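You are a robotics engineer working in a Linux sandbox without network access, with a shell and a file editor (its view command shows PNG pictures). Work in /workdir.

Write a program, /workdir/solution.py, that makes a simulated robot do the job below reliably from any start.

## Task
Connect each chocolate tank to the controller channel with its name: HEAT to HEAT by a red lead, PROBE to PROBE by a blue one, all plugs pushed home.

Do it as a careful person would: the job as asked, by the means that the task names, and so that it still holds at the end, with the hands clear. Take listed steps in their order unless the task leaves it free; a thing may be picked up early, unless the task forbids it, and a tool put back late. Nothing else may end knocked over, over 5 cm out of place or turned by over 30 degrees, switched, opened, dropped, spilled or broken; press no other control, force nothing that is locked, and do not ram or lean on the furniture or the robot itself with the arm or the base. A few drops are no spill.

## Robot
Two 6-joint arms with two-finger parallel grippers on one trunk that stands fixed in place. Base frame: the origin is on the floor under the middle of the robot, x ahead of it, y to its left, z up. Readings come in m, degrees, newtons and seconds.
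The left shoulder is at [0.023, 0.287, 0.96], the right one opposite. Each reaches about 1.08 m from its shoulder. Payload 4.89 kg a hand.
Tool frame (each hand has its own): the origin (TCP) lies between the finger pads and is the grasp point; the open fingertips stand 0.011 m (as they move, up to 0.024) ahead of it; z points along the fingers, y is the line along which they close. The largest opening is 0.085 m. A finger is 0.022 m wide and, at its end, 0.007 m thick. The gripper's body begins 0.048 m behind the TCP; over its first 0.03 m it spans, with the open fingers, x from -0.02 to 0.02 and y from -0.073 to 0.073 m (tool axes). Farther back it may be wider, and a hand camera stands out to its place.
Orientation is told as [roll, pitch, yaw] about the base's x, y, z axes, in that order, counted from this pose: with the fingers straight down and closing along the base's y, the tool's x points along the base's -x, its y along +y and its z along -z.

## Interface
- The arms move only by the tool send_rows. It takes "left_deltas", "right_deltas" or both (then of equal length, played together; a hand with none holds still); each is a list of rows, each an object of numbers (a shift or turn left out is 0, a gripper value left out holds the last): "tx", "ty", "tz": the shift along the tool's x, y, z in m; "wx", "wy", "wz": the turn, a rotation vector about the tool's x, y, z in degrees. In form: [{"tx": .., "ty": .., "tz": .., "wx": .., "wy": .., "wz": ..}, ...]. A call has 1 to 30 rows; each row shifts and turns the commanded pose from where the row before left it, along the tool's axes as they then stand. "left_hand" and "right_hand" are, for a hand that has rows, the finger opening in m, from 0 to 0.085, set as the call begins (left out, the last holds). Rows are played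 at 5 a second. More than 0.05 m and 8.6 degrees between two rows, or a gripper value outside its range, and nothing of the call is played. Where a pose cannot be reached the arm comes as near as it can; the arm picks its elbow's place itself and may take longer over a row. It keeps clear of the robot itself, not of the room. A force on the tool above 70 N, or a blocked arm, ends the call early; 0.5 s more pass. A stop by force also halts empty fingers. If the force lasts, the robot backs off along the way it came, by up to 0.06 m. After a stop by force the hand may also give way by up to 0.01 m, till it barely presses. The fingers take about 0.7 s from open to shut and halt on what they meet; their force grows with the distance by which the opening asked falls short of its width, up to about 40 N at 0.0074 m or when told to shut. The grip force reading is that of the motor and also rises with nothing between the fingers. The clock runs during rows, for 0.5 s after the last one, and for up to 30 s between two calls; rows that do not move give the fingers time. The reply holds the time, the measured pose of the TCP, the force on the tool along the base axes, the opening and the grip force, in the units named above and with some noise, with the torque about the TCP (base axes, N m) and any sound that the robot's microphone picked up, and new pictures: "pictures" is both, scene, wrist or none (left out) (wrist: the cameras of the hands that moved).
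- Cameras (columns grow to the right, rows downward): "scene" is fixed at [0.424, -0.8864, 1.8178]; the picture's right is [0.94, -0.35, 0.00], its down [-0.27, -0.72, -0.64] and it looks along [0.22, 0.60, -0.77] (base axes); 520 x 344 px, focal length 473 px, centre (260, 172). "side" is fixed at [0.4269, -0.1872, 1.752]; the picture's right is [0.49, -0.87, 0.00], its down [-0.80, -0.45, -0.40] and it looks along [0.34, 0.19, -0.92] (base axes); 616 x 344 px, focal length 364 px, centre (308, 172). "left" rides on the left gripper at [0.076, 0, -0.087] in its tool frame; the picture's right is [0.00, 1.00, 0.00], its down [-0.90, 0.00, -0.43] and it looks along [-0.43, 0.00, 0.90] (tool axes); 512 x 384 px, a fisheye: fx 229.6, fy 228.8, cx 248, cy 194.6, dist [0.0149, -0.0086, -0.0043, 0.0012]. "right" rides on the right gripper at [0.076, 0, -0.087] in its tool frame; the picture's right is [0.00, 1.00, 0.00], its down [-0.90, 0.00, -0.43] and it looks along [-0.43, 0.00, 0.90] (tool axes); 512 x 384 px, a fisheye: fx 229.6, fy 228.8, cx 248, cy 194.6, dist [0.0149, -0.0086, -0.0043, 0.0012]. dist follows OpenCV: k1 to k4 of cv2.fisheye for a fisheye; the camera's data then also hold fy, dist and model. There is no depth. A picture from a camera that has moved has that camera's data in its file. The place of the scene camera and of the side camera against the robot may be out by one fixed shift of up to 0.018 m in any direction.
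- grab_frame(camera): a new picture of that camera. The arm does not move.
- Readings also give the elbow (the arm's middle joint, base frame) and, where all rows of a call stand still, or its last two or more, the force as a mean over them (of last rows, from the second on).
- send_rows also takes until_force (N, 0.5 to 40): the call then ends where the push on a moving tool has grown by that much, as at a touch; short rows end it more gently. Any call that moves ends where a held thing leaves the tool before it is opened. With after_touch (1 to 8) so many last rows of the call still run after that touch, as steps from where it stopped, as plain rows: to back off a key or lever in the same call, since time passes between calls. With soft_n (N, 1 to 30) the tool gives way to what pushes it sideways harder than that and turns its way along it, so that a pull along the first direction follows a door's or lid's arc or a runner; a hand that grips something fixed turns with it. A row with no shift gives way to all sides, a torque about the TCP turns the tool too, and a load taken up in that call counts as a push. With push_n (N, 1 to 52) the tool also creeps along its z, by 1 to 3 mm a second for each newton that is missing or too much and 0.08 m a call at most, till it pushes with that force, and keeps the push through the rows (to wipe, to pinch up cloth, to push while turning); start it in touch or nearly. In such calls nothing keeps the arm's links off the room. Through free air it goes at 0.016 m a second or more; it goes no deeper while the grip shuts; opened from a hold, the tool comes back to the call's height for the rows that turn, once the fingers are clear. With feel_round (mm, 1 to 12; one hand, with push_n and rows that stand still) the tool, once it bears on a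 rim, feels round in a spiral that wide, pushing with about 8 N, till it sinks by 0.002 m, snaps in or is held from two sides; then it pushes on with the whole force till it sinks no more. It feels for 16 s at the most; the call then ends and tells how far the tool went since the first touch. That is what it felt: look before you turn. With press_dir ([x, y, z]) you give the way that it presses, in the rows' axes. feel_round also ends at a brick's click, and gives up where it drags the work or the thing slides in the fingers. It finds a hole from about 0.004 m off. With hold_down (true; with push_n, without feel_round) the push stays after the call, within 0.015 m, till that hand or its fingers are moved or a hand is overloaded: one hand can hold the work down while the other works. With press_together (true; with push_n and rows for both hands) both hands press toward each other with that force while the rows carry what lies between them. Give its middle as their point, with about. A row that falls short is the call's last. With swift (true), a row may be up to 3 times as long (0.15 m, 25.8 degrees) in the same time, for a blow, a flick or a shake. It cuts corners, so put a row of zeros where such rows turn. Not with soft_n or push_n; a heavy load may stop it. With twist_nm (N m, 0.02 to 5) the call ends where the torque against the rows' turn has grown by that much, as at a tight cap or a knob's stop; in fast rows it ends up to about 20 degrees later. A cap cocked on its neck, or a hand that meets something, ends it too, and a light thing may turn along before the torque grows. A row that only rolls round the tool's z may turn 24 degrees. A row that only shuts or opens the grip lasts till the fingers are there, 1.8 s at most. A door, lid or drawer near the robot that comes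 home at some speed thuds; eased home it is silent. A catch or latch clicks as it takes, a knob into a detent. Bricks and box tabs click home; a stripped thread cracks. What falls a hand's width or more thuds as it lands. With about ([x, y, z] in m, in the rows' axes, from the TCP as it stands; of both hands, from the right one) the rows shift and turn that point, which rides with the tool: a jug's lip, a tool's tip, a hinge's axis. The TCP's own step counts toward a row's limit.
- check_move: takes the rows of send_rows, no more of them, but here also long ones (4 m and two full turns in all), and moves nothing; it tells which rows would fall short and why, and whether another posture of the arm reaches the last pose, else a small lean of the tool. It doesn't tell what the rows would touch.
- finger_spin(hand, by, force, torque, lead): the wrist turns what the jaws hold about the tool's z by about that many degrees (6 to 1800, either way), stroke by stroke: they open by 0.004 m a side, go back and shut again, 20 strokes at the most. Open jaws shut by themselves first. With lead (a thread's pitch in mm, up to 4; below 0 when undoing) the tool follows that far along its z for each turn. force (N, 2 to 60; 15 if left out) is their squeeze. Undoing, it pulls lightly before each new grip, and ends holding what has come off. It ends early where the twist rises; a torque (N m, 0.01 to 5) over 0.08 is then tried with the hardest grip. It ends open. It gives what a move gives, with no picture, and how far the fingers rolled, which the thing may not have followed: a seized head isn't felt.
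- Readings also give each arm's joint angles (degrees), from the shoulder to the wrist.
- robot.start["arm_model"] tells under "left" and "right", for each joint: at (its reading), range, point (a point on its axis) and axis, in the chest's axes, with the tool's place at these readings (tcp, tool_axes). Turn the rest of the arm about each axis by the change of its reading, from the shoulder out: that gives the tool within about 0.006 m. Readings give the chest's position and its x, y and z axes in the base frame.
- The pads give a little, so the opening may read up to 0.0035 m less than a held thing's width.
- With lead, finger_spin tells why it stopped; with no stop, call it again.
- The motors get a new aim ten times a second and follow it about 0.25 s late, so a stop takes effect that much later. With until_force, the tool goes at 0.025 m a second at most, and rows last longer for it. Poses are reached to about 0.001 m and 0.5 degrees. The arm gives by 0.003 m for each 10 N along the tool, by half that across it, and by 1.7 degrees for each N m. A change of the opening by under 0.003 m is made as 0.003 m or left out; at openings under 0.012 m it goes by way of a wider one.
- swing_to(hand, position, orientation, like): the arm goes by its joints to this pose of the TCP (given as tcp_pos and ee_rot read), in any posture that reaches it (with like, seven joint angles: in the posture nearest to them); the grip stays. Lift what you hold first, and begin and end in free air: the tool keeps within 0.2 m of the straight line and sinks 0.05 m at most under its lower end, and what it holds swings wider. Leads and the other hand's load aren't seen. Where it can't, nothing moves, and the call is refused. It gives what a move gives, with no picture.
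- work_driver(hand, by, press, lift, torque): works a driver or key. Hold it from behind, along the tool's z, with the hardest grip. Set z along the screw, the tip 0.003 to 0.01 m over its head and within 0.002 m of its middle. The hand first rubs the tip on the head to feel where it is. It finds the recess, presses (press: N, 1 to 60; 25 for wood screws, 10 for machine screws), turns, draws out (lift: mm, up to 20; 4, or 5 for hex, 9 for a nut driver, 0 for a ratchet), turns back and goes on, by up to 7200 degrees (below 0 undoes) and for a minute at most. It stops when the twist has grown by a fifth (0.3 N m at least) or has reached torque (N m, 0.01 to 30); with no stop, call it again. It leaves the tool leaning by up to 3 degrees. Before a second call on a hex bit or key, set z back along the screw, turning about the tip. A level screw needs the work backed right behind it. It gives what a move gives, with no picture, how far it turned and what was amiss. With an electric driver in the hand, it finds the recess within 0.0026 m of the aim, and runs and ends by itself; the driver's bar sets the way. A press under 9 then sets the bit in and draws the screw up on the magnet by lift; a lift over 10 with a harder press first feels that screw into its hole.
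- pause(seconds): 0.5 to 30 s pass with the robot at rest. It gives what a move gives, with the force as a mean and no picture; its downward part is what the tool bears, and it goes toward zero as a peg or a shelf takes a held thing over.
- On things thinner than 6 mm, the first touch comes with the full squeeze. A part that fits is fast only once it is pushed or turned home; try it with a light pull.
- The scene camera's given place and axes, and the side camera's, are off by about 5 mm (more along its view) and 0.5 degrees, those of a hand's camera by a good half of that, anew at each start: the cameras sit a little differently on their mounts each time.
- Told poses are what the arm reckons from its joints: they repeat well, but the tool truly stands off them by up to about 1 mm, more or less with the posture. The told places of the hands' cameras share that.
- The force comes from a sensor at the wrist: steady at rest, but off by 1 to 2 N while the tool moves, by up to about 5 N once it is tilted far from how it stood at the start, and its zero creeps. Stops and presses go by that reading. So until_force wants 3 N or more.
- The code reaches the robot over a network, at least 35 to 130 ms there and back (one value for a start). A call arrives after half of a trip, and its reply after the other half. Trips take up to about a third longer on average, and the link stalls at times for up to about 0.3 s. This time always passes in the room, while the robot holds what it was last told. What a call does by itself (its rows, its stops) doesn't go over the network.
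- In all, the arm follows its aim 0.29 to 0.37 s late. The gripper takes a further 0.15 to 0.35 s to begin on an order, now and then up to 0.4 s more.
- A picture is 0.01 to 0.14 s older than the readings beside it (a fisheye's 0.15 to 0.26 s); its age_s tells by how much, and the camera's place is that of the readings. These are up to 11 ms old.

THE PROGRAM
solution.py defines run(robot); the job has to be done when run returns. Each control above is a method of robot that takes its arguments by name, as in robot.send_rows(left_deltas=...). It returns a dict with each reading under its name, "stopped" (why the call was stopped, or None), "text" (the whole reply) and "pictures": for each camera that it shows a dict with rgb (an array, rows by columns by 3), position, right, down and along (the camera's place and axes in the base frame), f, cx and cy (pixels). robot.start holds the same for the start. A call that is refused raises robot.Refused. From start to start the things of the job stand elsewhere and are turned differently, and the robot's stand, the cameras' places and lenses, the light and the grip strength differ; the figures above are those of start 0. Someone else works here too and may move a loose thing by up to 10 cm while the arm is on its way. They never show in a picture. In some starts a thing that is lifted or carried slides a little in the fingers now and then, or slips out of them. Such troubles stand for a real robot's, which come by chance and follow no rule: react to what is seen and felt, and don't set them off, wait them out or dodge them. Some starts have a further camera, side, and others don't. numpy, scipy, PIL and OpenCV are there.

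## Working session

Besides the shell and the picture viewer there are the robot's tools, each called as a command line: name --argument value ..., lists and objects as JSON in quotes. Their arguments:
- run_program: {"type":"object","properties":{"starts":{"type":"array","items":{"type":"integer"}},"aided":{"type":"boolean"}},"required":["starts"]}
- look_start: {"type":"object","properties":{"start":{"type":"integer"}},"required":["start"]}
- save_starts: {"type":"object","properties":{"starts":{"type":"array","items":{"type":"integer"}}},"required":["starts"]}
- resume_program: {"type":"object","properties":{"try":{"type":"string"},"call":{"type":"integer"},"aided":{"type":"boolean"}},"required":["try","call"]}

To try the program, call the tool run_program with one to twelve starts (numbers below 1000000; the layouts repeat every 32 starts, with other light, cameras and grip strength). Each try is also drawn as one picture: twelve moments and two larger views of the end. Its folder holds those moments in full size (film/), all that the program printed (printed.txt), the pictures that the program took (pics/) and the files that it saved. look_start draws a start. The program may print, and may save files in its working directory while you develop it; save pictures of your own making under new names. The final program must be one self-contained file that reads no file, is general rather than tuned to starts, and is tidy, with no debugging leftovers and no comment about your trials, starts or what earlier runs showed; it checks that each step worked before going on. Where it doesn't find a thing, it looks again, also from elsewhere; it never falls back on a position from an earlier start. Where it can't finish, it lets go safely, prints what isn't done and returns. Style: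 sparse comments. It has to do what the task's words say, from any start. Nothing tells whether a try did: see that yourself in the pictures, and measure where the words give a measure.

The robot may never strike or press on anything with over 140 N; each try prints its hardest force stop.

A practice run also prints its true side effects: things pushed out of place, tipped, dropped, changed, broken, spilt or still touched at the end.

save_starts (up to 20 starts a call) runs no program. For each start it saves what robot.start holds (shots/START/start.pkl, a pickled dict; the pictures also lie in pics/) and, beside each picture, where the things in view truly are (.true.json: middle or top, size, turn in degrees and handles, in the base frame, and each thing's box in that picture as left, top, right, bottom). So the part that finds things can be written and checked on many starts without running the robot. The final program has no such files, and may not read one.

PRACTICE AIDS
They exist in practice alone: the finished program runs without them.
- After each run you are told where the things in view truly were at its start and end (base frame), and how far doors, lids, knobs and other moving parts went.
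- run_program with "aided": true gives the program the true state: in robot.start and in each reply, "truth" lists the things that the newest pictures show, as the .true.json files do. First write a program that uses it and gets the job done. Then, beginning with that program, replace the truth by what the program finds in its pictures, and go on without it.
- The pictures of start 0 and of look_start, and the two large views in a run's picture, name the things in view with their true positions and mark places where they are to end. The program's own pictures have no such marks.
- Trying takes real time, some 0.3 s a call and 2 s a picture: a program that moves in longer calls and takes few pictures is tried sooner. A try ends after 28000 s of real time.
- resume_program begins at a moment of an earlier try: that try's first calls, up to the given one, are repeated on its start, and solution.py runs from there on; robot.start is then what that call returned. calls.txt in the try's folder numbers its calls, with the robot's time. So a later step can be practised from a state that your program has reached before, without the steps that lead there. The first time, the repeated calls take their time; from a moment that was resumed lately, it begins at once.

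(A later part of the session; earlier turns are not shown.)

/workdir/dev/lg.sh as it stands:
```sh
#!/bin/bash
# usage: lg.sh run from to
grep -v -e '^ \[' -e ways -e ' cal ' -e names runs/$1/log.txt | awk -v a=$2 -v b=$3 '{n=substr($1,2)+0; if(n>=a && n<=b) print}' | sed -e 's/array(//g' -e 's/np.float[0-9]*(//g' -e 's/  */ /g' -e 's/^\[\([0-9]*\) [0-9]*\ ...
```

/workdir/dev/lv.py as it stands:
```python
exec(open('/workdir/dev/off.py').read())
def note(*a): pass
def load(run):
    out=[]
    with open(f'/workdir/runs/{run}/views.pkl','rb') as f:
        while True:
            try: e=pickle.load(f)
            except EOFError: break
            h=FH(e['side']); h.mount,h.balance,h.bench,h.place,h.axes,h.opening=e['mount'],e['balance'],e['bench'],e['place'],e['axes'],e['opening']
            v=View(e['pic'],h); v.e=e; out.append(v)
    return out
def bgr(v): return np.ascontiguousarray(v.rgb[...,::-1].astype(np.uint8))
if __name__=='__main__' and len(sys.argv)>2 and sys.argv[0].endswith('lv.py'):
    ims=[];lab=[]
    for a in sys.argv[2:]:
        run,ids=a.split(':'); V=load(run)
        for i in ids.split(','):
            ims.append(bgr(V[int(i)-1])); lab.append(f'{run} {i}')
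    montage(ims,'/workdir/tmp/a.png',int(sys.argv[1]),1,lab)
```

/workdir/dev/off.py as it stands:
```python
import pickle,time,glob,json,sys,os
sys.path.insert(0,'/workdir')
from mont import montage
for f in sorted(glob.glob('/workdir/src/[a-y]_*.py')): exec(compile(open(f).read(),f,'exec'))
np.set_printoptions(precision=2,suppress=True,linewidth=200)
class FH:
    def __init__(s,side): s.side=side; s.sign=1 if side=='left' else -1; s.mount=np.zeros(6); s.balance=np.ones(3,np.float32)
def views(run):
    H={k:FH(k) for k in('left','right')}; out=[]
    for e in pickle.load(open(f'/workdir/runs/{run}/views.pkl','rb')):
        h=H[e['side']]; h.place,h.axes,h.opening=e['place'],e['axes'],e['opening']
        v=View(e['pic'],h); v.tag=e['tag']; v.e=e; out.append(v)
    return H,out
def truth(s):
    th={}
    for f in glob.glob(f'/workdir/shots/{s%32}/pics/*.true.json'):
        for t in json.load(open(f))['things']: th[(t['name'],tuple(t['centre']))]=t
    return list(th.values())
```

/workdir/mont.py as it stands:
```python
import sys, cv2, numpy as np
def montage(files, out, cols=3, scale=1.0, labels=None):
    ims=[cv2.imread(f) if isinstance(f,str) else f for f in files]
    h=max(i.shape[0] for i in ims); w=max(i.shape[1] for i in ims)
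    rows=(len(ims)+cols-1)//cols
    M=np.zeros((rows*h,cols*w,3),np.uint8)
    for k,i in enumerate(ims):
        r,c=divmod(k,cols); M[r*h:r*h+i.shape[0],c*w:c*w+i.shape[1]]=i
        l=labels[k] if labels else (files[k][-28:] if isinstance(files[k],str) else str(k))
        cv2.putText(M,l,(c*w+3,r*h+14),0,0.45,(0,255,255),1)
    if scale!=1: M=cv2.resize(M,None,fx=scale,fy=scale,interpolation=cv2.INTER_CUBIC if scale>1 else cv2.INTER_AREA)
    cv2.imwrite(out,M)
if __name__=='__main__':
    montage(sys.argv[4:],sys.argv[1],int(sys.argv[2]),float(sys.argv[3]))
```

```bash
cd /workdir && dev/lg.sh 010_start6 20 66 220; echo; ls runs/010_start6 runs/010_start6/film
```

```text
[20] grip 0.014 [-16.09 -0.89 23.87] [-0.91 -1.21] 0.867 0.0
[21] held ([ 0.59, 0.03, -0.06]), [-0.51, -0.16]), 0.85, 0.0)
[22] held ([-0.26, -0.23, -0.09]), [-1.03, -1.47]), 0.87, 0.0)
[22] socket [-0.12 0.07 0. ]
[22] push [-1.14 -0.67 0.65] [-2.4 0.5 -0.4] True
[24] plugs [('r', 782, 189, 16, 0.85), ('r', 785, -197, -10, 0.85), ('r', 804, -68, -11, 0.84), ('b', 731, -413, -32, 0.82), ('b', 798, -302, -31, 0.81), ('b', 815, -104, 30, 0.79), ('b', 771, 20, 26, 0.78)] [3, 4]
[24] cost 2 0.189 0.0 False
[24] cost 4 0.716 0.0 False
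[24] cost 6 1.0 0.0 False
[24] cost 1 1.0 0.0 False
[24] cost 3 0.187 0.032 False
[24] cost 5 1.013 0.0 False
[24] cost 7 0.0 0.0 False
[24] ORDER 7 blue [ 0.73 -0.41 0.75] -31.590 0
[25] hover [ 0.73 -0.41 0.75] [-31.01 0. ] 0.873 0.0
[25] touch [-0.94 0.68 0.83]
[26] grip 0.012 [-15.76 0.9 25.75] [ 0.65 -1.07] 0.813 0.0
[27] held ([ 0.16, -0.08, -0.09]), [ 0.7 , -1.27]), 0.82, 0.0)
[28] held ([ 1. , 0.12, -0.05]), [ 1.28, -0.64]), 0.82, 0.0)
[28] socket [-0.31 -0.34 0. ]
[28] push [-0.36 0.74 0.28] [-2.5 1.7 0. ] True
[30] plugs [('r', 784, -197, -10, 0.85), ('r', 782, 189, 16, 0.85), ('r', 804, -69, -10, 0.83), ('b', 798, -303, -36, 0.81), ('b', 771, 20, 26, 0.78), ('b', 816, -105, 29, 0.77)] [3, 3]
[30] cost 2 0.193 0.0 False
[30] cost 4 0.663 0.0 False
[30] cost 6 1.0 0.0 False
[30] cost 1 1.0 0.0 False
[30] cost 3 0.131 0.0 False
[30] cost 5 1.509 0.0 False
[30] ORDER 2 red [0.78 0.19 0.75] 15.807 0
[31] hover [0.78 0.19 0.75] [15.93 0. ] 0.886 0.0
[31] touch [ 0.69 -0.4 -0.06]
[32] grip 0.014 [-16.25 -1.24 23.98] [-0.86 -1.15] 0.821 0.0
[33] held ([ 0.42, 0.24, -0.11]), [-0.91, -1.15]), 0.83, 0.0)
[34] held ([ 0.52, -0.25, -0.08]), [-1.65, -0.11]), 0.83, 0.0)
[34] socket [-0.12 0.3 0. ]
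[34] resettle [ 1.48 -0.25 1.39] 0.385
[34] push [-0.82 -0.67 0.29] [-3.4 -0.9 1.4] True
[36] plugs [('r', 784, -197, -10, 0.85), ('r', 804, -69, -10, 0.84), ('b', 798, -303, -36, 0.81), ('b', 771, 21, 26, 0.79), ('b', 815, -104, 30, 0.78)] [2, 3]
[36] cost 4 0.700 0.0 False
[36] cost 6 1.0 0.0 False
[36] cost 1 0.0 0.0 False
[36] cost 3 0.146 0.023 False
[36] cost 5 1.466 0.0 False
[36] ORDER 1 blue [0.77 0.02 0.75] 26.259 0
[37] hover [0.77 0.02 0.75] [26.04 0. ] 0.879 0.0
[37] touch [0.83 1.12 0.04]
[38] grip 0.012 [-16.27 -0.44 25.17] [-0.23 -1.28] 0.823 0.0
[39] held ([-0.19, -0.26, -0.06]), [-0.14, -1.04]), 0.83, 0.0)
[40] held ([ 0.52, 0.42, -0.03]), [0.44, 0.22]), 0.89, 0.0)
[40] socket [ 0.41 -0.15 0. ]
[40] push [-4.69 0.5 -0.19] [-1.2 0.5 -0.3] False
[40] resettle [-0.11 -0.26 -1.29] 0.614
[40] push [-4.97 0.37 0.91] [-1.4 0.3 1.2] False
[40] push [-5.17 0.35 -2.39] [-2.3 1.8 -1.6] False
[40] resettle [-0.09 -0.65 0.91] 1.218
[40] push [-1.2 -0.84 -0.19] [-3.6 -0.6 0. ] True
[42] plugs [('r', 784, -197, -10, 0.85), ('b', 798, -303, -36, 0.81), ('r', 803, -70, -19, 0.81), ('b', 788, -94, -60, 0.81)] [2, 2]
[42] cost 4 1.0 1 False
[42] cost 6 1.0 0.0 False
[42] cost 3 0.0 1 False
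[42] cost 5 0.776 0.0 False
[42] ORDER 3 blue [ 0.79 -0.09 0.75] -59.647 0
[43] hover [ 0.79 -0.1 0.75] [-56.64 0. ] 0.823 0.017
[43] ENTRY [ 4. -4. 0.]
[43] touch [ 1.94 0.32 14.63]
[45] plugs [('r', 785, -197, -10, 0.85), ('b', 788, -92, -60, 0.83), ('r', 804, -64, -14, 0.83), ('b', 798, -303, -36, 0.81)] [2, 2]
[45] cost 4 1.0 1 False
[45] cost 6 1.0 0.0 False
[45] cost 3 0.073 1 False
[45] cost 5 0.768 0.0 False
[45] ORDER 5 blue [ 0.8 -0.3 0.75] -36.401 0
[46] hover [ 0.8 -0.3 0.75] [-36.51 0. ] 0.887 0.0
[46] touch [-0.15 0.09 0.83]
[47] grip 0.012 [-15.63 0.52 25.43] [ 0.75 -1.21] 0.830 0.0
[48] held ([ 0.59, -0.05, -0.08]), [ 0.34, -0.94]), 0.83, 0.0)
[49] held ([ 0.99, 0.29, -0.07]), [ 0.97, -0.38]), 0.82, 0.0)
[49] socket [0.08 0.11 0. ]
[49] push [-0.91 0.67 0.74] [-3. 2. 0.6] True
[51] plugs [('r', 784, -197, -10, 0.86), ('r', 804, -64, -14, 0.83), ('b', 787, -92, -60, 0.82)] [2, 1]
[51] cost 4 1.0 1 False
[51] cost 6 0.0 0.181 False
[51] cost 3 0.073 1 False
[51] ORDER 6 red [ 0.78 -0.2 0.75] -9.748 0
[52] hover [ 0.78 -0.2 0.75] [-9.68 0. ] 0.899 0.028
[52] touch [ 0.5 -0.66 0.73]
[53] grip 0.014 [-15.43 0.33 25. ] [ 0.28 -0.54] 0.821 0.024
[54] held ([ 0.84, -0.03, -0.12]), [ 0.17, -0.2 ]), 0.79, 0.01)
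[55] held ([ 0.97, 0.67, -0.13]), [ 0.98, -1.05]), 0.83, 0.0)
[55] socket [-0.1 0.05 0. ]
[55] resettle [ 1.59 -0.93 0.03] 0.150
[55] push [-0.9 0.66 0.03] [-2.7 2.7 -0.6] True
[57] plugs [('r', 794, -30, 48, 0.82), ('b', 788, -94, -60, 0.81)] [1, 1]
[57] cost 4 1.0 1 False
[57] cost 3 0.605 1 False
[57] ORDER 4 red [ 0.79 -0.03 0.75] 47.529 0
[58] hover [ 0.79 -0.03 0.75] [46.69 0. ] 0.893 0.021
[58] touch [ 1.36 -0.29 0.73]
[59] grip 0.014 [-16.2 0.74 24.69] [ 0.64 -0.58] 0.850 0.019
[60] held ([ 0.97, -0.43, -0.08]), [ 0.42, -0.28]), 0.84, 0.03)
[61] held ([ 0.17, -0.42, -0.07]), [ 0.41, -0.01]), 0.83, 0.02)
[61] socket [0.43 0.08 0. ]
[61] push [-1.52 0.13 0.4 ] [-1.4 0.8 -2.3] True
[63] plugs [('b', 862, -108, -81, 0.89)] [[], 1]
[63] cost 3 0 1 True
[63] ORDER 3 blue [ 0.86 -0.11 0.75] -81.476 1
[66] plugs [('b', 862, -108, -82, 0.89)] [[], 1]
[66] cost 3 0 1 True
[66] ORDER 3 blue [ 0.86 -0.11 0.75] -82.227 2

runs/010_start6:
calls.txt
film
film.png
log.txt
pics
printed.txt
solution.py
views.pkl

runs/010_start6/film:
00_0s.png
01_24s.png
02_60s.png
03_89s.png
04_123s.png
05_186s.png
06_240s.png
07_338s.png
08_422s.png
09_528s.png
10_728s.png
11_800s.png
```

```bash
cd /workdir && python3 dev/lv.py 3 010_start6:42,43,44,45,57,58,59,60,61
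```

```text
(no output)
```

View /workdir/tmp/a.png

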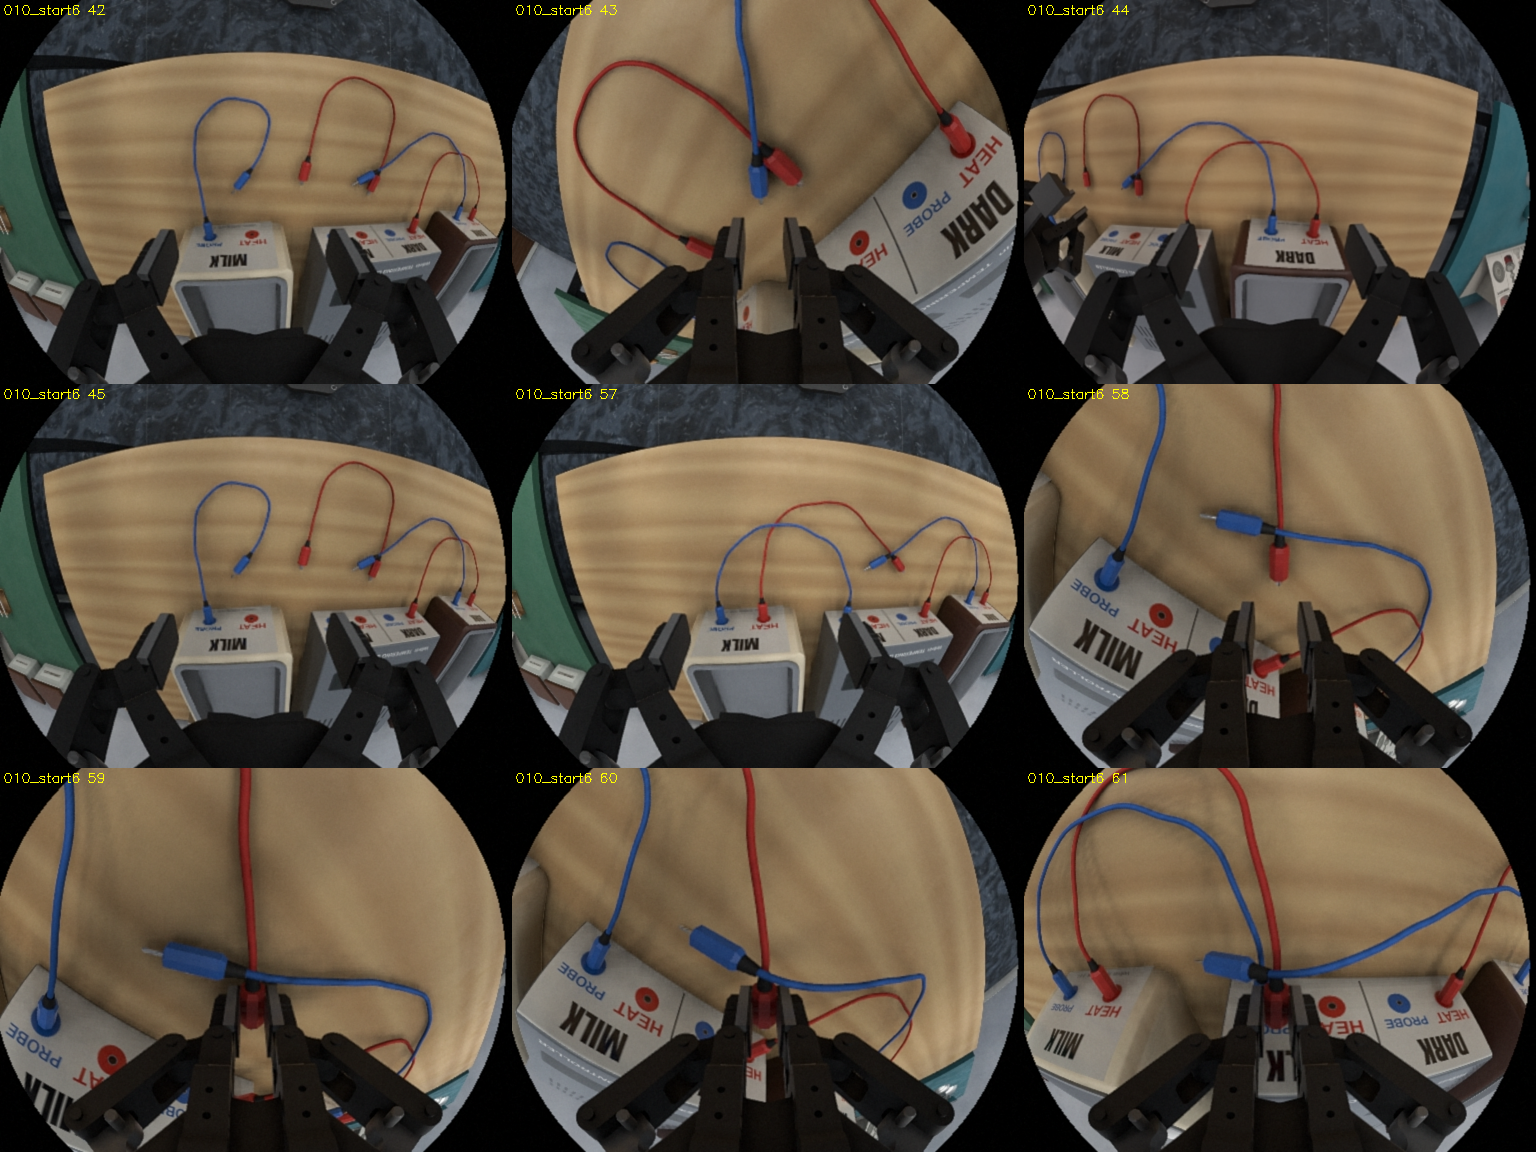

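```bash
cd /workdir && dev/lg.sh 010_start12 18 72 200 | grep -v -e held -e ' socket' ; python3 dev/lv.py 3 010_start12:53,54,55,56,57,58,63,68,69
```

```text
[18] plugs [('r', 796, -208, -8, 0.85), ('r', 806, -78, -11, 0.83), ('b', 753, -252, 20, 0.83), ('r', 782, 234, -20, 0.82), ('b', 799, -374, 20, 0.79), ('r', 827, 355, -22, 0.79), ('b', 823, -118, 0, 
[18] cost 0 0.0 0.0 False
[18] cost 2 0.431 0.0 False
[18] cost 4 0.215 0.0 False
[18] cost 6 1.0 0.0 False
[18] cost 1 0.0 0.0 False
[18] cost 3 0.0 0.325 False
[18] cost 5 1.0 0.0 False
[18] cost 7 0.0 0.0 False
[18] ORDER 1 blue [0.82 0.01 0.75] -0.269 0
[19] hover [0.82 0.01 0.75] [0.33 0. ] 0.876 0.0
[19] touch [-0.35 -0.03 0.18]
[20] grip 0.012 [-16.35 -1.17 25.22] [ 0.33 -0.99] 0.808 0.0
[22] resettle [ 0.98 0.87 -0.48] 0.326
[22] push [-0.61 0.11 -0.08] [-1.8 -0.4 2. ] True
[24] plugs [('r', 796, -211, -19, 0.84), ('b', 803, -104, -58, 0.83), ('b', 753, -252, 20, 0.83), ('r', 781, 234, -21, 0.82), ('b', 799, -374, 21, 0.8), ('r', 809, -76, -32, 0.8), ('r', 827, 355, -22,
[24] cost 0 0.0 0.0 False
[24] cost 2 0.0 0.0 False
[24] cost 4 1.0 1 False
[24] cost 6 0.932 0.0 False
[24] cost 3 0.0 1 False
[24] cost 5 0.299 0.0 False
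[24] cost 7 0.0 0.0 False
[24] ORDER 2 red [0.78 0.23 0.75] -20.920 0
[25] hover [0.78 0.23 0.75] [-20.54 0. ] 0.871 0.0
[25] touch [ 0.78 0.28 -0.12]
[26] grip 0.014 [-15.93 -1.04 23.92] [ 0.71 -1.43] 0.832 0.0
[28] resettle [ 1.81 -0.57 0.68] 0.143
[28] push [-0.86 0.34 -0.12] [-2.1 0.7 2.4] True
[30] plugs [('r', 795, -211, -19, 0.84), ('b', 802, -104, -58, 0.84), ('b', 753, -253, 20, 0.82), ('r', 809, -76, -32, 0.8), ('r', 793, 291, 53, 0.79), ('b', 798, -374, 20, 0.79)] [3, 3]
[30] cost 0 0.0 0.0 False
[30] cost 4 1.0 1 False
[30] cost 6 0.924 0.0 False
[30] cost 3 0.0 1 False
[30] cost 5 0.310 0.0 False
[30] cost 7 0.0 0.0 False
[30] ORDER 0 red [0.79 0.29 0.75] 52.805 0
[31] hover [0.79 0.29 0.75] [53.43 0. ] 0.864 0.0
[31] touch [ 0.06 -0.47 -0.22]
[32] grip 0.014 [-16.96 -0.1 24.09] [ 0.58 -1.04] 0.810 0.0
[34] push [-0.59 0.04 0.61] [-2. -0.1 0.9] True
[36] plugs [('r', 795, -211, -19, 0.85), ('b', 802, -104, -58, 0.84), ('b', 753, -252, 20, 0.83), ('r', 810, -76, -31, 0.81), ('b', 798, -374, 21, 0.8)] [2, 3]
[36] cost 4 1.0 1 False
[36] cost 6 0.929 0.0 False
[36] cost 3 0.0 1 False
[36] cost 5 0.300 0.0 False
[36] cost 7 0.0 0.0 False
[36] ORDER 7 blue [ 0.8 -0.37 0.75] 20.598 0
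[37] hover [ 0.8 -0.37 0.75] [20.48 0. ] 0.888 0.0
[37] touch [-0.73 0.72 0.97]
[38] grip 0.012 [-16.26 0.41 25.82] [-0.38 -1.14] 0.842 0.0
[40] push [-5.65 0.41 -0.89] [ 0.1 1.5 -0.2] False
[40] push [-7.25 -0.09 0.31] [ 0.4 -0.3 2. ] False
[40] resettle [ 0.75 -0.79 -1.29] 0.467
[40] push [-14.35 0.81 -0.39] [ 0.6 1.6 -0.1] False
[40] push [-14.15 0.11 -0.19] [0.8 0.9 0.6] False
[40] push [-13.55 0.21 -0.09] [0.7 0.6 0.2] False
[40] resettle [ 0.35 -0.99 1.01] 0.852
[40] push [-7.15 0.41 0.01] [0.8 0.7 3.1] False
[40] push [-13.55 0.51 -1.49] [-0.1 0.4 0.8] False
[42] plugs [('r', 795, -211, -19, 0.85), ('b', 803, -104, -58, 0.83), ('b', 755, -247, 9, 0.83), ('b', 778, -347, 11, 0.82), ('r', 810, -76, -32, 0.79)] [2, 3]
[42] cost 4 1.0 1 False
[42] cost 6 1.0 0.0 False
[42] cost 3 0.0 1 False
[42] cost 5 0.312 0.0 False
[42] cost 7 0.0 0.0 False
[42] ORDER 5 blue [ 0.76 -0.25 0.75] 9.019 0
[43] hover [ 0.76 -0.25 0.75] [9.17 0. ] 0.885 0.0
[43] touch [-0.19 0.16 0.97]
[44] grip 0.013 [-16.22 0.78 25.92] [-0.16 -1.09] 0.837 0.0
[46] resettle [ 0.97 0.89 -0.04] 0.207
[46] push [ 0.33 0.44 -0.14] [-2.6 1.7 2.8] True
[48] plugs [('r', 795, -211, -20, 0.85), ('b', 775, -350, -47, 0.84), ('r', 809, -76, -31, 0.79), ('b', 802, -104, -59, 0.79)] [2, 2]
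[48] cost 4 1.0 1 False
[48] cost 6 0.0 0.0 False
[48] cost 3 0.0 1 False
[48] cost 7 0.0 0.0 False
[48] ORDER 6 red [ 0.79 -0.21 0.75] -19.75 0
[49] hover [ 0.8 -0.21 0.75] [-19. 0.] 0.894 0.0
[49] touch [ 0.57 -0.26 0.67]
[50] grip 0.014 [-15.97 -0.1 24.79] [-1.02 -1.1 ] 0.815 0.0
[52] resettle [ 0.22 -0.84 0.9 ] 0.313
[52] push [-0.88 0.26 0.5 ] [-0.8 0.9 0.2] True
[54] plugs [('b', 775, -350, -48, 0.83), ('r', 813, -44, 37, 0.79), ('b', 802, -105, -57, 0.79)] [1, 2]
[54] cost 4 1.0 0.832 False
[54] cost 3 0.228 1 False
[54] cost 7 0.0 0.0 False
[54] ORDER 7 blue [ 0.78 -0.35 0.75] -47.775 1
[55] hover [ 0.78 -0.35 0.75] [-47.73 0. ] 0.891 0.0
[55] touch [ 0.54 -0.19 0.87]
[56] grip 0.012 [-15.84 0.43 25.5 ] [-0.09 -0.98] 0.840 0.0
[58] push [-1.19 0.28 0.3 ] [-2.8 1.1 2.4] True
[60] plugs [('b', 802, -105, -56, 0.81), ('r', 813, -44, 37, 0.79)] [1, 1]
[60] cost 4 1.0 0.869 False
[60] cost 3 0.215 1 False
[60] ORDER 3 blue [ 0.8 -0.1 0.75] -55.900 0
[61] hover [ 0.8 -0.11 0.75] [-56.4 0. ] 0.887 0.015
[61] touch [ 0.91 -0.74 0.77]
[62] grip 0.012 [-16.09 0.5 26.09] [ 0.23 -0.34] 0.878 0.008
[64] push [-0.3 0.54 -0.21] [-0.3 0.5 0.3] True
[66] plugs [('r', 850, 15, 87, 0.8), ('r', 851, 29, 55, 0.61)] [1, []]
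[66] cost 4 0 1 True
[66] ORDER 4 red [0.85 0.02 0.75] 87.200 0
[69] plugs [('r', 850, 15, 87, 0.81), ('r', 852, 29, 55, 0.59)] [1, []]
[69] cost 4 0 1 True
[69] ORDER 4 red [0.85 0.02 0.75] 87.349 1
[72] plugs [('r', 850, 15, 86, 0.81), ('r', 852, 29, 55, 0.61)] [1, []]
[72] cost 4 0 1 True
[72] ORDER 4 red [0.85 0.02 0.75] 86.429 2
```

View /workdir/tmp/a.png

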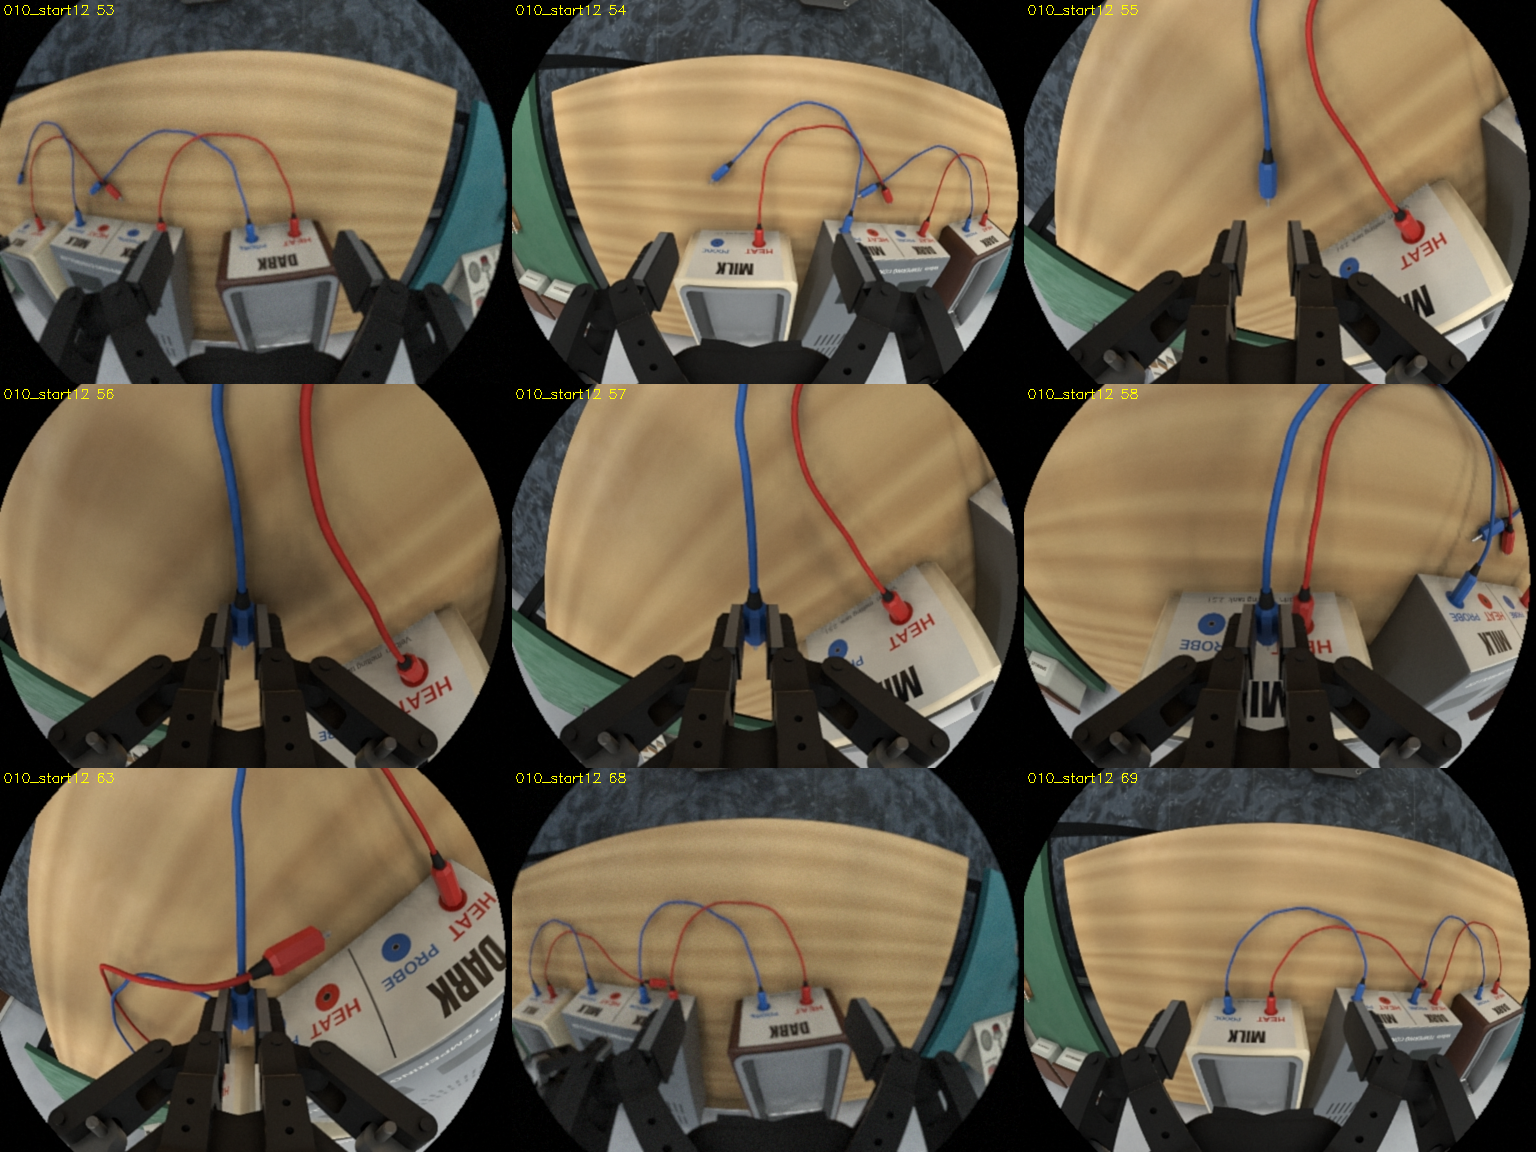

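```bash
cd /workdir && python3 dev/lv.py 3 010_start6:62,63,64 010_start12:65,66,67 010_start12:37,38,40; cat dev/off.py; grep -n "" runs/010_start12/calls.txt | sed -n 1,5p; wc -l runs/010_start12/calls.txt
```

```text
import pickle,time,glob,json,sys,os
sys.path.insert(0,'/workdir')
from mont import montage
for f in sorted(glob.glob('/workdir/src/[a-y]_*.py')): exec(compile(open(f).read(),f,'exec'))
np.set_printoptions(precision=2,suppress=True,linewidth=200)
class FH:
    def __init__(s,side): s.side=side; s.sign=1 if side=='left' else -1; s.mount=np.zeros(6); s.balance=np.ones(3,np.float32)
def views(run):
    H={k:FH(k) for k in('left','right')}; out=[]
    for e in pickle.load(open(f'/workdir/runs/{run}/views.pkl','rb')):
        h=H[e['side']]; h.place,h.axes,h.opening=e['place'],e['axes'],e['opening']
        v=View(e['pic'],h); v.tag=e['tag']; v.e=e; out.append(v)
    return H,out
def truth(s):
    th={}
    for f in glob.glob(f'/workdir/shots/{s%32}/pics/*.true.json'):
        for t in json.load(open(f))['things']: th[(t['name'],tuple(t['centre']))]=t
    return list(th.values())
1:1 1.7 s send_rows
2:2 3.8 s send_rows
3:3 6.5 s send_rows
4:4 6.6 s grab_frame
5:5 9.5 s send_rows
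375 runs/010_start12/calls.txt
```

View /workdir/tmp/a.png

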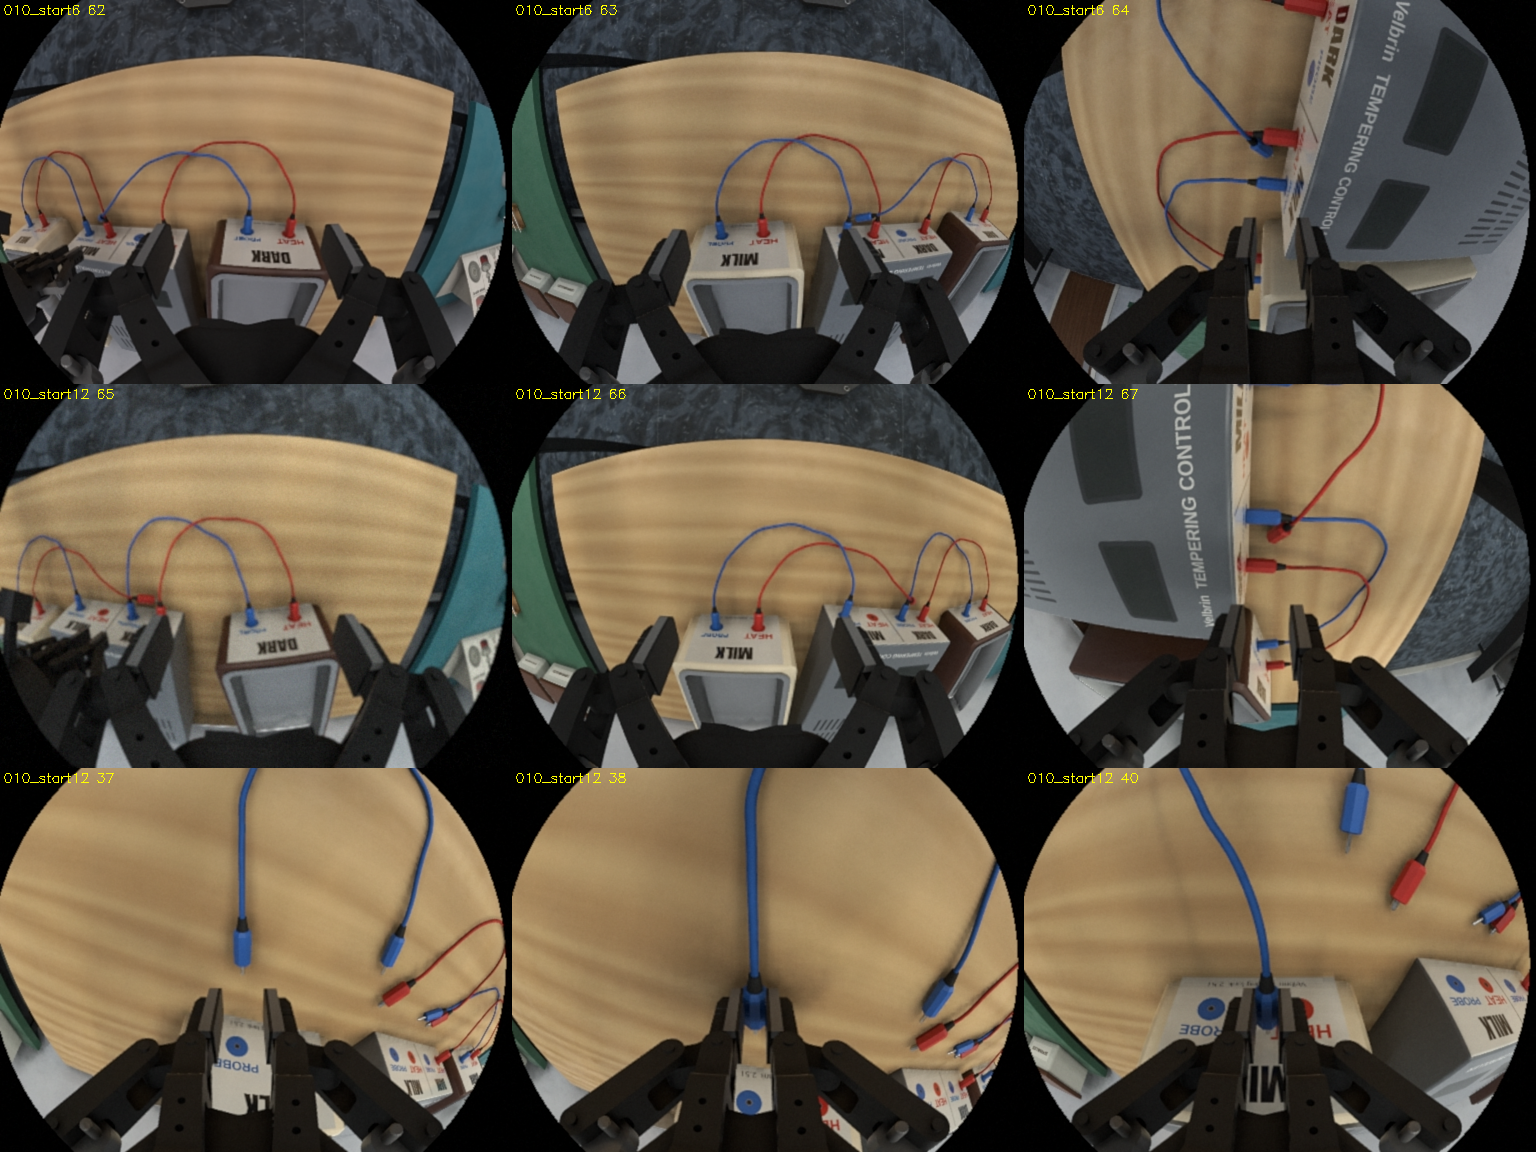

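```bash
cd /workdir && for d in runs/010_start*; do r=$(basename $d); echo "== $r: $(cat $d/printed.txt | head -1) $(tail -1 $d/calls.txt)"; dev/lg.sh $r 0 999 150 | grep -e 'push.*False' -e BAD -e ENTRY -e PULL -e 'NO ' -e STOP -e SHORT | head -14; dev/lg.sh $r 0 999 | grep touch | awk '{gsub(/[\[\]]/," "); if ($5>2.5) print "   high touch", $0}'; done
```

```text
== 010_start10: filled [1, 1, 1, 1, 1, 1, 1, 1] failures [0, 0, 0, 0, 0, 0, 0, 0] 254 507.9 s send_rows
== 010_start11: filled [1, 1, 1, 1, 1, 1, 1, 1] failures [0, 0, 0, 0, 0, 0, 0, 0] 258 540.2 s send_rows
== 010_start12: filled [1, 1, 1, 1, 0, 1, 1, 1] failures [0, 0, 0, 0, 15, 0, 0, 1] 375 852.9 s send_rows
[40] push [-5.65 0.41 -0.89] [ 0.1 1.5 -0.2] False
[40] push [-7.25 -0.09 0.31] [ 0.4 -0.3 2. ] False
[40] push [-14.35 0.81 -0.39] [ 0.6 1.6 -0.1] False
[40] push [-14.15 0.11 -0.19] [0.8 0.9 0.6] False
[40] push [-13.55 0.21 -0.09] [0.7 0.6 0.2] False
[40] push [-7.15 0.41 0.01] [0.8 0.7 3.1] False
[40] push [-13.55 0.51 -1.49] [-0.1 0.4 0.8] False
== 010_start14: filled [1, 1, 1, 1, 1, 1, 1, 1] failures [0, 0, 0, 0, 0, 1, 0, 0] 297 600.4 s send_rows
[34] push [-6.06 0.3 -0.06] [-0.3 -0.2 -0.7] False
[34] push [-7.27 0.45 0.64] [-1.2 0.2 0.9] False
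[34] push [-5.88 0.7 -2.06] [-0.2 0.5 -1.3] False
[34] push [-6.38 -1.01 -0.16] [-2.2 -0.1 -0.3] False
[34] push [-6.06 1.8 -0.16] [-0.7 2.9 0. ] False
[34] push [-15.29 0.76 -0.26] [-3.3 -0.1 -0.3] False
[34] push [-15.64 -0.46 -0.36] [-0.8 -0.2 0. ] False
== 010_start33: filled [1, 1, 1, 1, 1, 1, 1, 1] failures [0, 0, 0, 0, 0, 0, 0, 0] 256 540.3 s send_rows
[31] ENTRY [-4. 12. 0.]
[61] ENTRY [ 4. -6. 0.]
   high touch  61  touch   1.81 -0.25 3.13 
== 010_start34: filled [1, 1, 1, 1, 1, 1, 1, 1] failures [0, 0, 0, 0, 0, 0, 0, 0] 258 526.9 s send_rows
[64] push [-3.82 0.13 -0.71] [ 2.2 -0.4 -0.5] False
[64] push [-6.42 0.16 0.59] [-2. 0.1 2. ] False
== 010_start36: filled [1, 1, 1, 1, 1, 1, 1, 1] failures [0, 0, 0, 0, 0, 0, 0, 0] 257 509.0 s send_rows
== 010_start49: filled [1, 1, 1, 1, 1, 1, 1, 1] failures [0, 0, 0, 0, 0, 1, 0, 0] 305 644.0 s send_rows
[31] ENTRY [0. 4. 0.]
[52] push [-2.19 -0.29 -0.33] [ 6.5 0.7 -0.2] False
[52] push [-13.39 -0.12 0.87] [-0.9 -0.1 3.9] False
[58] push [-5.56 0.04 -0.64] [-0.4 0.4 1.3] False
[58] push [-6.97 0.02 0.56] [ 0.3 -0.3 2.5] False
[58] push [-15.04 0.77 0.16] [-0.5 0.3 0.8] False
[58] push [-6.44 -1.21 -1.24] [0.2 0. 0.7] False
[58] push [-4.39 1.27 -0.14] [2.4 2.9 1.8] False
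[58] push [-14.46 0.44 0.86] [ 0.7 -0.2 0.9] False
[58] push [-15.35 0.59 -1.14] [-1.5 -0.2 0.1] False
== 010_start5: filled [1, 1, 1, 1, 1, 1, 1, 1] failures [0, 0, 0, 3, 0, 0, 0, 0] 358 772.3 s send_rows
[52] push [-5.21 0.28 -0.44] [ 1.6 0.8 -1.3] False
[52] push [-6.21 0.33 1.26] [-0.2 0.5 2. ] False
[52] push [-15.11 0.06 -0.04] [ 0.6 0.7 -1.2] False
[52] push [-6.71 -1.4 -0.84] [ 1.7 -0.9 -1. ] False
[52] push [-6.47 1.21 -0.74] [ 1.5 3.8 -1.2] False
[52] push [-14.88 -0.53 0.66] [ 1.2 0.8 -0.7] False
[52] push [-15.02 0.26 0.26] [-0.3 0.9 -0.4] False
[58] push [-8.74 -0.05 -1.28] [ 0.3 0.8 -0.5] False
[58] push [-8.64 -0.04 0.62] [0. 0.7 1.7] False
[58] push [-15.96 0.07 0.02] [ 0.9 0.7 -0.7] False
[58] push [-8.35 -1.63 -0.68] [-1.6 -1. 0.1] False
[58] push [-7.72 1.31 -0.08] [ 3.6 2.7 -1.6] False
[58] push [-15.89 0.57 0.12] [ 1.4 0.4 -0.9] False
[58] push [-16.06 -0.04 0.12] [-0.2 0.7 -1. ] False
== 010_start6: filled [1, 1, 1, 0, 1, 1, 1, 1] failures [0, 0, 0, 16, 0, 0, 0, 0] 353 799.7 s send_rows
[40] push [-4.69 0.5 -0.19] [-1.2 0.5 -0.3] False
[40] push [-4.97 0.37 0.91] [-1.4 0.3 1.2] False
[40] push [-5.17 0.35 -2.39] [-2.3 1.8 -1.6] False
[43] ENTRY [ 4. -4. 0.]
   high touch  43  touch   1.94 0.32 14.63 
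== 010_start7: filled [1, 1, 1, 1, 1, 1, 1, 1] failures [0, 0, 0, 1, 0, 0, 0, 0] 275 569.5 s send_rows
[45] BAD LIFT
== 010_start9: filled [1, 1, 1, 1, 1, 1, 1, 1] failures [0, 0, 0, 0, 0, 0, 0, 0] 255 537.2 s send_rows
```

```bash
cd /workdir && cat runs/010_start*/log.txt | grep inspect | sed -e 's/array(//g' -e 's/np.float[0-9]*(//g' | python3 -c "
import sys,re,numpy as np
R=[]
for l in sys.stdin:
    if 'None' in l: print(l); continue
    n=[float(x) for x in re.findall(r'-?\d+\.?\d*(?:e-?\d+)?',l)]
    R.append(n[2:])
R=np.array(R); np.set_printoptions(precision=2,suppress=True)
for s in range(8):
    r=R[R[:,0]==s]; print(s,len(r),r[:,1:].mean(0),r[:,1:].min(0),r[:,1:].max(0))
"; cat runs/010_start*/log.txt | grep ' push' | python3 -c "
import sys,re,numpy as np
R=[]
for l in sys.stdin:
    n=[float(x) for x in re.findall(r'-?\d+\.?\d*(?:e-?\d+)?',l)]
    R.append(n[2:5]+['True' in l])
R=np.array(R); np.set_printoptions(precision=2,suppress=True)
r=R[R[:,3]==1]; print(len(r),r.mean(0),r.std(0),r.min(0),r.max(0)); print(R[R[:,3]==0])
"
```

```text
0 10 [ 0.39  0.25 -0.01  0.81] [-0.18 -0.11 -0.01  0.79] [ 1.05  0.4  -0.01  0.82]
1 10 [ 0.11 -0.29 -0.01  0.79] [-0.59 -0.87 -0.01  0.77] [ 0.49  0.13 -0.01  0.81]
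2 10 [-0.24  0.26 -0.01  0.81] [-0.7  -0.07 -0.01  0.8 ] [ 0.39  0.6  -0.01  0.83]
3 10 [-0.42 -0.39 -0.01  0.79] [-1.13 -0.65 -0.01  0.78] [-0.21 -0.08 -0.01  0.8 ]
4 10 [-0.11  0.23 -0.01  0.81] [-0.7   0.09 -0.02  0.77] [ 0.18  0.44 -0.01  0.83]
5 10 [-0.34 -0.27 -0.01  0.78] [-0.94 -0.56 -0.01  0.74] [ 0.14 -0.05 -0.01  0.79]
6 10 [-0.08  0.11 -0.01  0.8 ] [-1.25 -0.27 -0.02  0.78] [ 0.55  0.42 -0.01  0.82]
7 10 [ 0.01 -0.5  -0.01  0.78] [-0.37 -0.9  -0.01  0.75] [ 0.25 -0.18 -0.01  0.81]
94 [-0.68  0.03  0.08  1.  ] [0.46 0.43 0.42 0.  ] [-1.71 -0.97 -1.93  1.  ] [0.42 1.03 0.88 1.  ]
[[ -5.65   0.41  -0.89   0.  ]
 [ -7.25  -0.09   0.31   0.  ]
 [-14.35   0.81  -0.39   0.  ]
 [-14.15   0.11  -0.19   0.  ]
 [-13.55   0.21  -0.09   0.  ]
 [ -7.15   0.41   0.01   0.  ]
 [-13.55   0.51  -1.49   0.  ]
 [ -6.06   0.3   -0.06   0.  ]
 [ -7.27   0.45   0.64   0.  ]
 [ -5.88   0.7   -2.06   0.  ]
 [ -6.38  -1.01  -0.16   0.  ]
 [ -6.06   1.8   -0.16   0.  ]
 [-15.29   0.76  -0.26   0.  ]
 [-15.64  -0.46  -0.36   0.  ]
 [ -3.82   0.13  -0.71   0.  ]
 [ -6.42   0.16   0.59   0.  ]
 [ -2.19  -0.29  -0.33   0.  ]
 [-13.39  -0.12   0.87   0.  ]
 [ -5.56   0.04  -0.64   0.  ]
 [ -6.97   0.02   0.56   0.  ]
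 [-15.04   0.77   0.16   0.  ]
 [ -6.44  -1.21  -1.24   0.  ]
 [ -4.39   1.27  -0.14   0.  ]
 [-14.46   0.44   0.86   0.  ]
 [-15.35   0.59  -1.14   0.  ]
 [ -5.21   0.28  -0.44   0.  ]
 [ -6.21   0.33   1.26   0.  ]
 [-15.11   0.06  -0.04   0.  ]
 [ -6.71  -1.4   -0.84   0.  ]
 [ -6.47   1.21  -0.74   0.  ]
 [-14.88  -0.53   0.66   0.  ]
 [-15.02   0.26   0.26   0.  ]
 [ -8.74  -0.05  -1.28   0.  ]
 [ -8.64  -0.04   0.62   0.  ]
 [-15.96   0.07   0.02   0.  ]
 [ -8.35  -1.63  -0.68   0.  ]
 [ -7.72   1.31  -0.08   0.  ]
 [-15.89   0.57   0.12   0.  ]
 [-16.06  -0.04   0.12   0.  ]
 [ -4.69   0.5   -0.19   0.  ]
 [ -4.97   0.37   0.91   0.  ]
 [ -5.17   0.35  -2.39   0.  ]]
```

```bash
cd /workdir && grep -n "def push" -A32 src_v1/z_job.py | head -90; grep -n "def insert" -A45 src_v1/z_job.py | head -80; cat runs/009_start*/log.txt | grep -i push | head -20
```

```text
133:    def insert(self, hand, grip, socket):
134-        ahead, left = frame(socket.yaw).T[:2]
135-        axes = tool_axes(socket.yaw, LEAN)
136-        place = np.append(socket.place[:2], hand.bench + SOCKET_RISE)
137-        inward = left * np.sign((socket.neighbour.place - socket.place) @ left)
138-        gate = place - 0.03 * ahead + 0.04 * inward + CARRY * UP - axes @ grip
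139-        lifted = np.append(hand.aim[:2], gate[2])
140-        reply = hand.follow([(lifted, hand.aim_axes), (gate, axes)], step=0.012, rest=3)
141-        if reply["stopped"]:
142-            note("carry stopped", reply["text"][:300])  # dev
143-            return False
144-        view = hand.look()
145-        expected = Plug(socket.colour, hand.place + hand.axes @ grip, socket.yaw)
146-        held = fit_plug(view, expected, GRIPPED)
147-        centre = fit_disc(view, socket.colour, place, socket.yaw)
148-        if held is None or centre is None:
149-            note("gate fail", held, centre)  # dev
150-            return False
151-        centre = view.on_plane(view.project(centre), place, UP)
152-        note("gate", (held.nose - expected.nose) * 1000, np.degrees([held.yaw - expected.yaw, held.rise]), held.likeness, "socket", (centre - place) * 1000, hand.force)  # dev
153-        home = centre - axes @ ((held.nose - hand.place) @ hand.axes)
154-        pin = PIN_LENGTH[socket.colour]
155-        before = home - (pin + 0.005) * ahead
156-        hand.move(before + CARRY * UP, step=0.015)
157-        for aside, up in SEARCH:
158-            offset = (aside * left + up * UP) / 1000
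159-            hand.settle(before + offset, axes, step=0.008)
160-            note("before", (hand.place - before - offset) * 1000, hand.force)  # dev
161-            reply = hand.move(home + offset + 0.012 * ahead, step=0.0015, until_force=22)
162-            gap = (home - hand.place) @ ahead
163-            note("push", aside, up, bool(reply["stopped"]), (hand.place - home) @ frame(socket.yaw) * 1000, hand.force, heard(reply))  # dev
164-            if "snap" in reply["text"] or gap < 0.002:
165-                hand.send([{}] * 3, opening=2 * (PLUG_HALF[socket.colour] + FINGER_GAP))
166-                return True
167-        hand.move(before, axes, step=0.006)
168-        return False
169-
170-    def put_down(self, hand):
171-        hand.move(hand.aim - 0.07 * heading(0) + 0.02 * UP, step=0.012)
172-        hand.move([*hand.aim[:2], hand.bench + TOUCH_HEIGHT + 0.002], step=0.004, until_force=4)
173-        hand.send([{}] * 3, opening=0.03)
174-
175-    def connect(self):
176-        centre = np.mean([s.place[1] for s in self.sockets])
177-        shifts = itertools.cycle(np.array([[0, 0, 0], [0.04, 0.06, 0.02], [-0.03, -0.04, 0.04]]))
178-        shift, failures = next(shifts), 0
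[21 147] push 0 0 True [-1.21  0.12 -0.06] [-2.3  0.4  2.4] ['heard: snap']
[26 207] push 0 0 True [-0.74  0.24 -0.51] [-3.2 -0.2  1.3] ['heard: snap']
[31 273] push 0 0 True [-1.2  -0.54  0.07] [-1.4 -0.8  0. ] ['heard: snap']
[36 334] push 0 0 True [-1.48 -0.11 -0.25] [-1.1 -1.2  0.2] ['heard: snap']
[45 422] push 0 0 True [ 0.01  0.83 -0.35] [-4.8  0.4  2.9] ['heard: snap']
[50 490] push 0 0 True [ 0.03  0.04 -0.53] [-0.5  0.3 -0.8] ['heard: snap']
[55 556] push 0 0 True [ 0.49  0.22 -0.29] [-5.7  2.   0.3] ['heard: snap']
[69 791] push 0 0 True [-0.13 -0.02 -0.76] [-3.6  1.   0.3] ['heard: snap']
[21 173] push 0 0 True [-1.    0.28 -0.19] [-3.2  1.8  0.1] ['heard: snap']
[26 241] push 0 0 True [-1.14 -0.06  0.07] [0.2 0.8 0.2] ['heard: snap']
[31 312] push 0 0 True [-0.41 -0.53 -0.39] [-0.9 -0.7  0.4] ['heard: snap']
[36 387] push 0 0 True [-0.1  -0.34 -0.39] [-1.2 -0.3  0.7] ['heard: snap']
[41 452] push 0 0 True [-1.13 -0.18 -0.39] [-1.6  0.5  0.2] ['heard: snap']
[46 527] push 0 0 True [-0.43  0.02 -0.41] [-1.6  0.9  0.2] ['heard: snap']
[51 604] push 0 0 True [-0.85 -0.09 -0.23] [-0.4 -0.1 -1. ] ['heard: snap']
[56 693] push 0 0 True [ 0.41 -0.3  -0.46] [-0.8 -0.2  0.7] ['heard: snap']
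[21 149] push 0 0 True [-1.41  0.54 -0.25] [-1.3 -0.4 -0.5] ['heard: snap']
[26 208] push 0 0 True [-0.82  0.31 -0.52] [-1.8 -0.3 -0.4] ['heard: snap']
[31 267] push 0 0 True [-0.06 -0.07 -0.49] [-1.1 -1.   0. ] ['heard: snap']
[36 326] push 0 0 True [ 0.12  0.05 -0.44] [ 0.  -1.   0.3] ['heard: snap']
```

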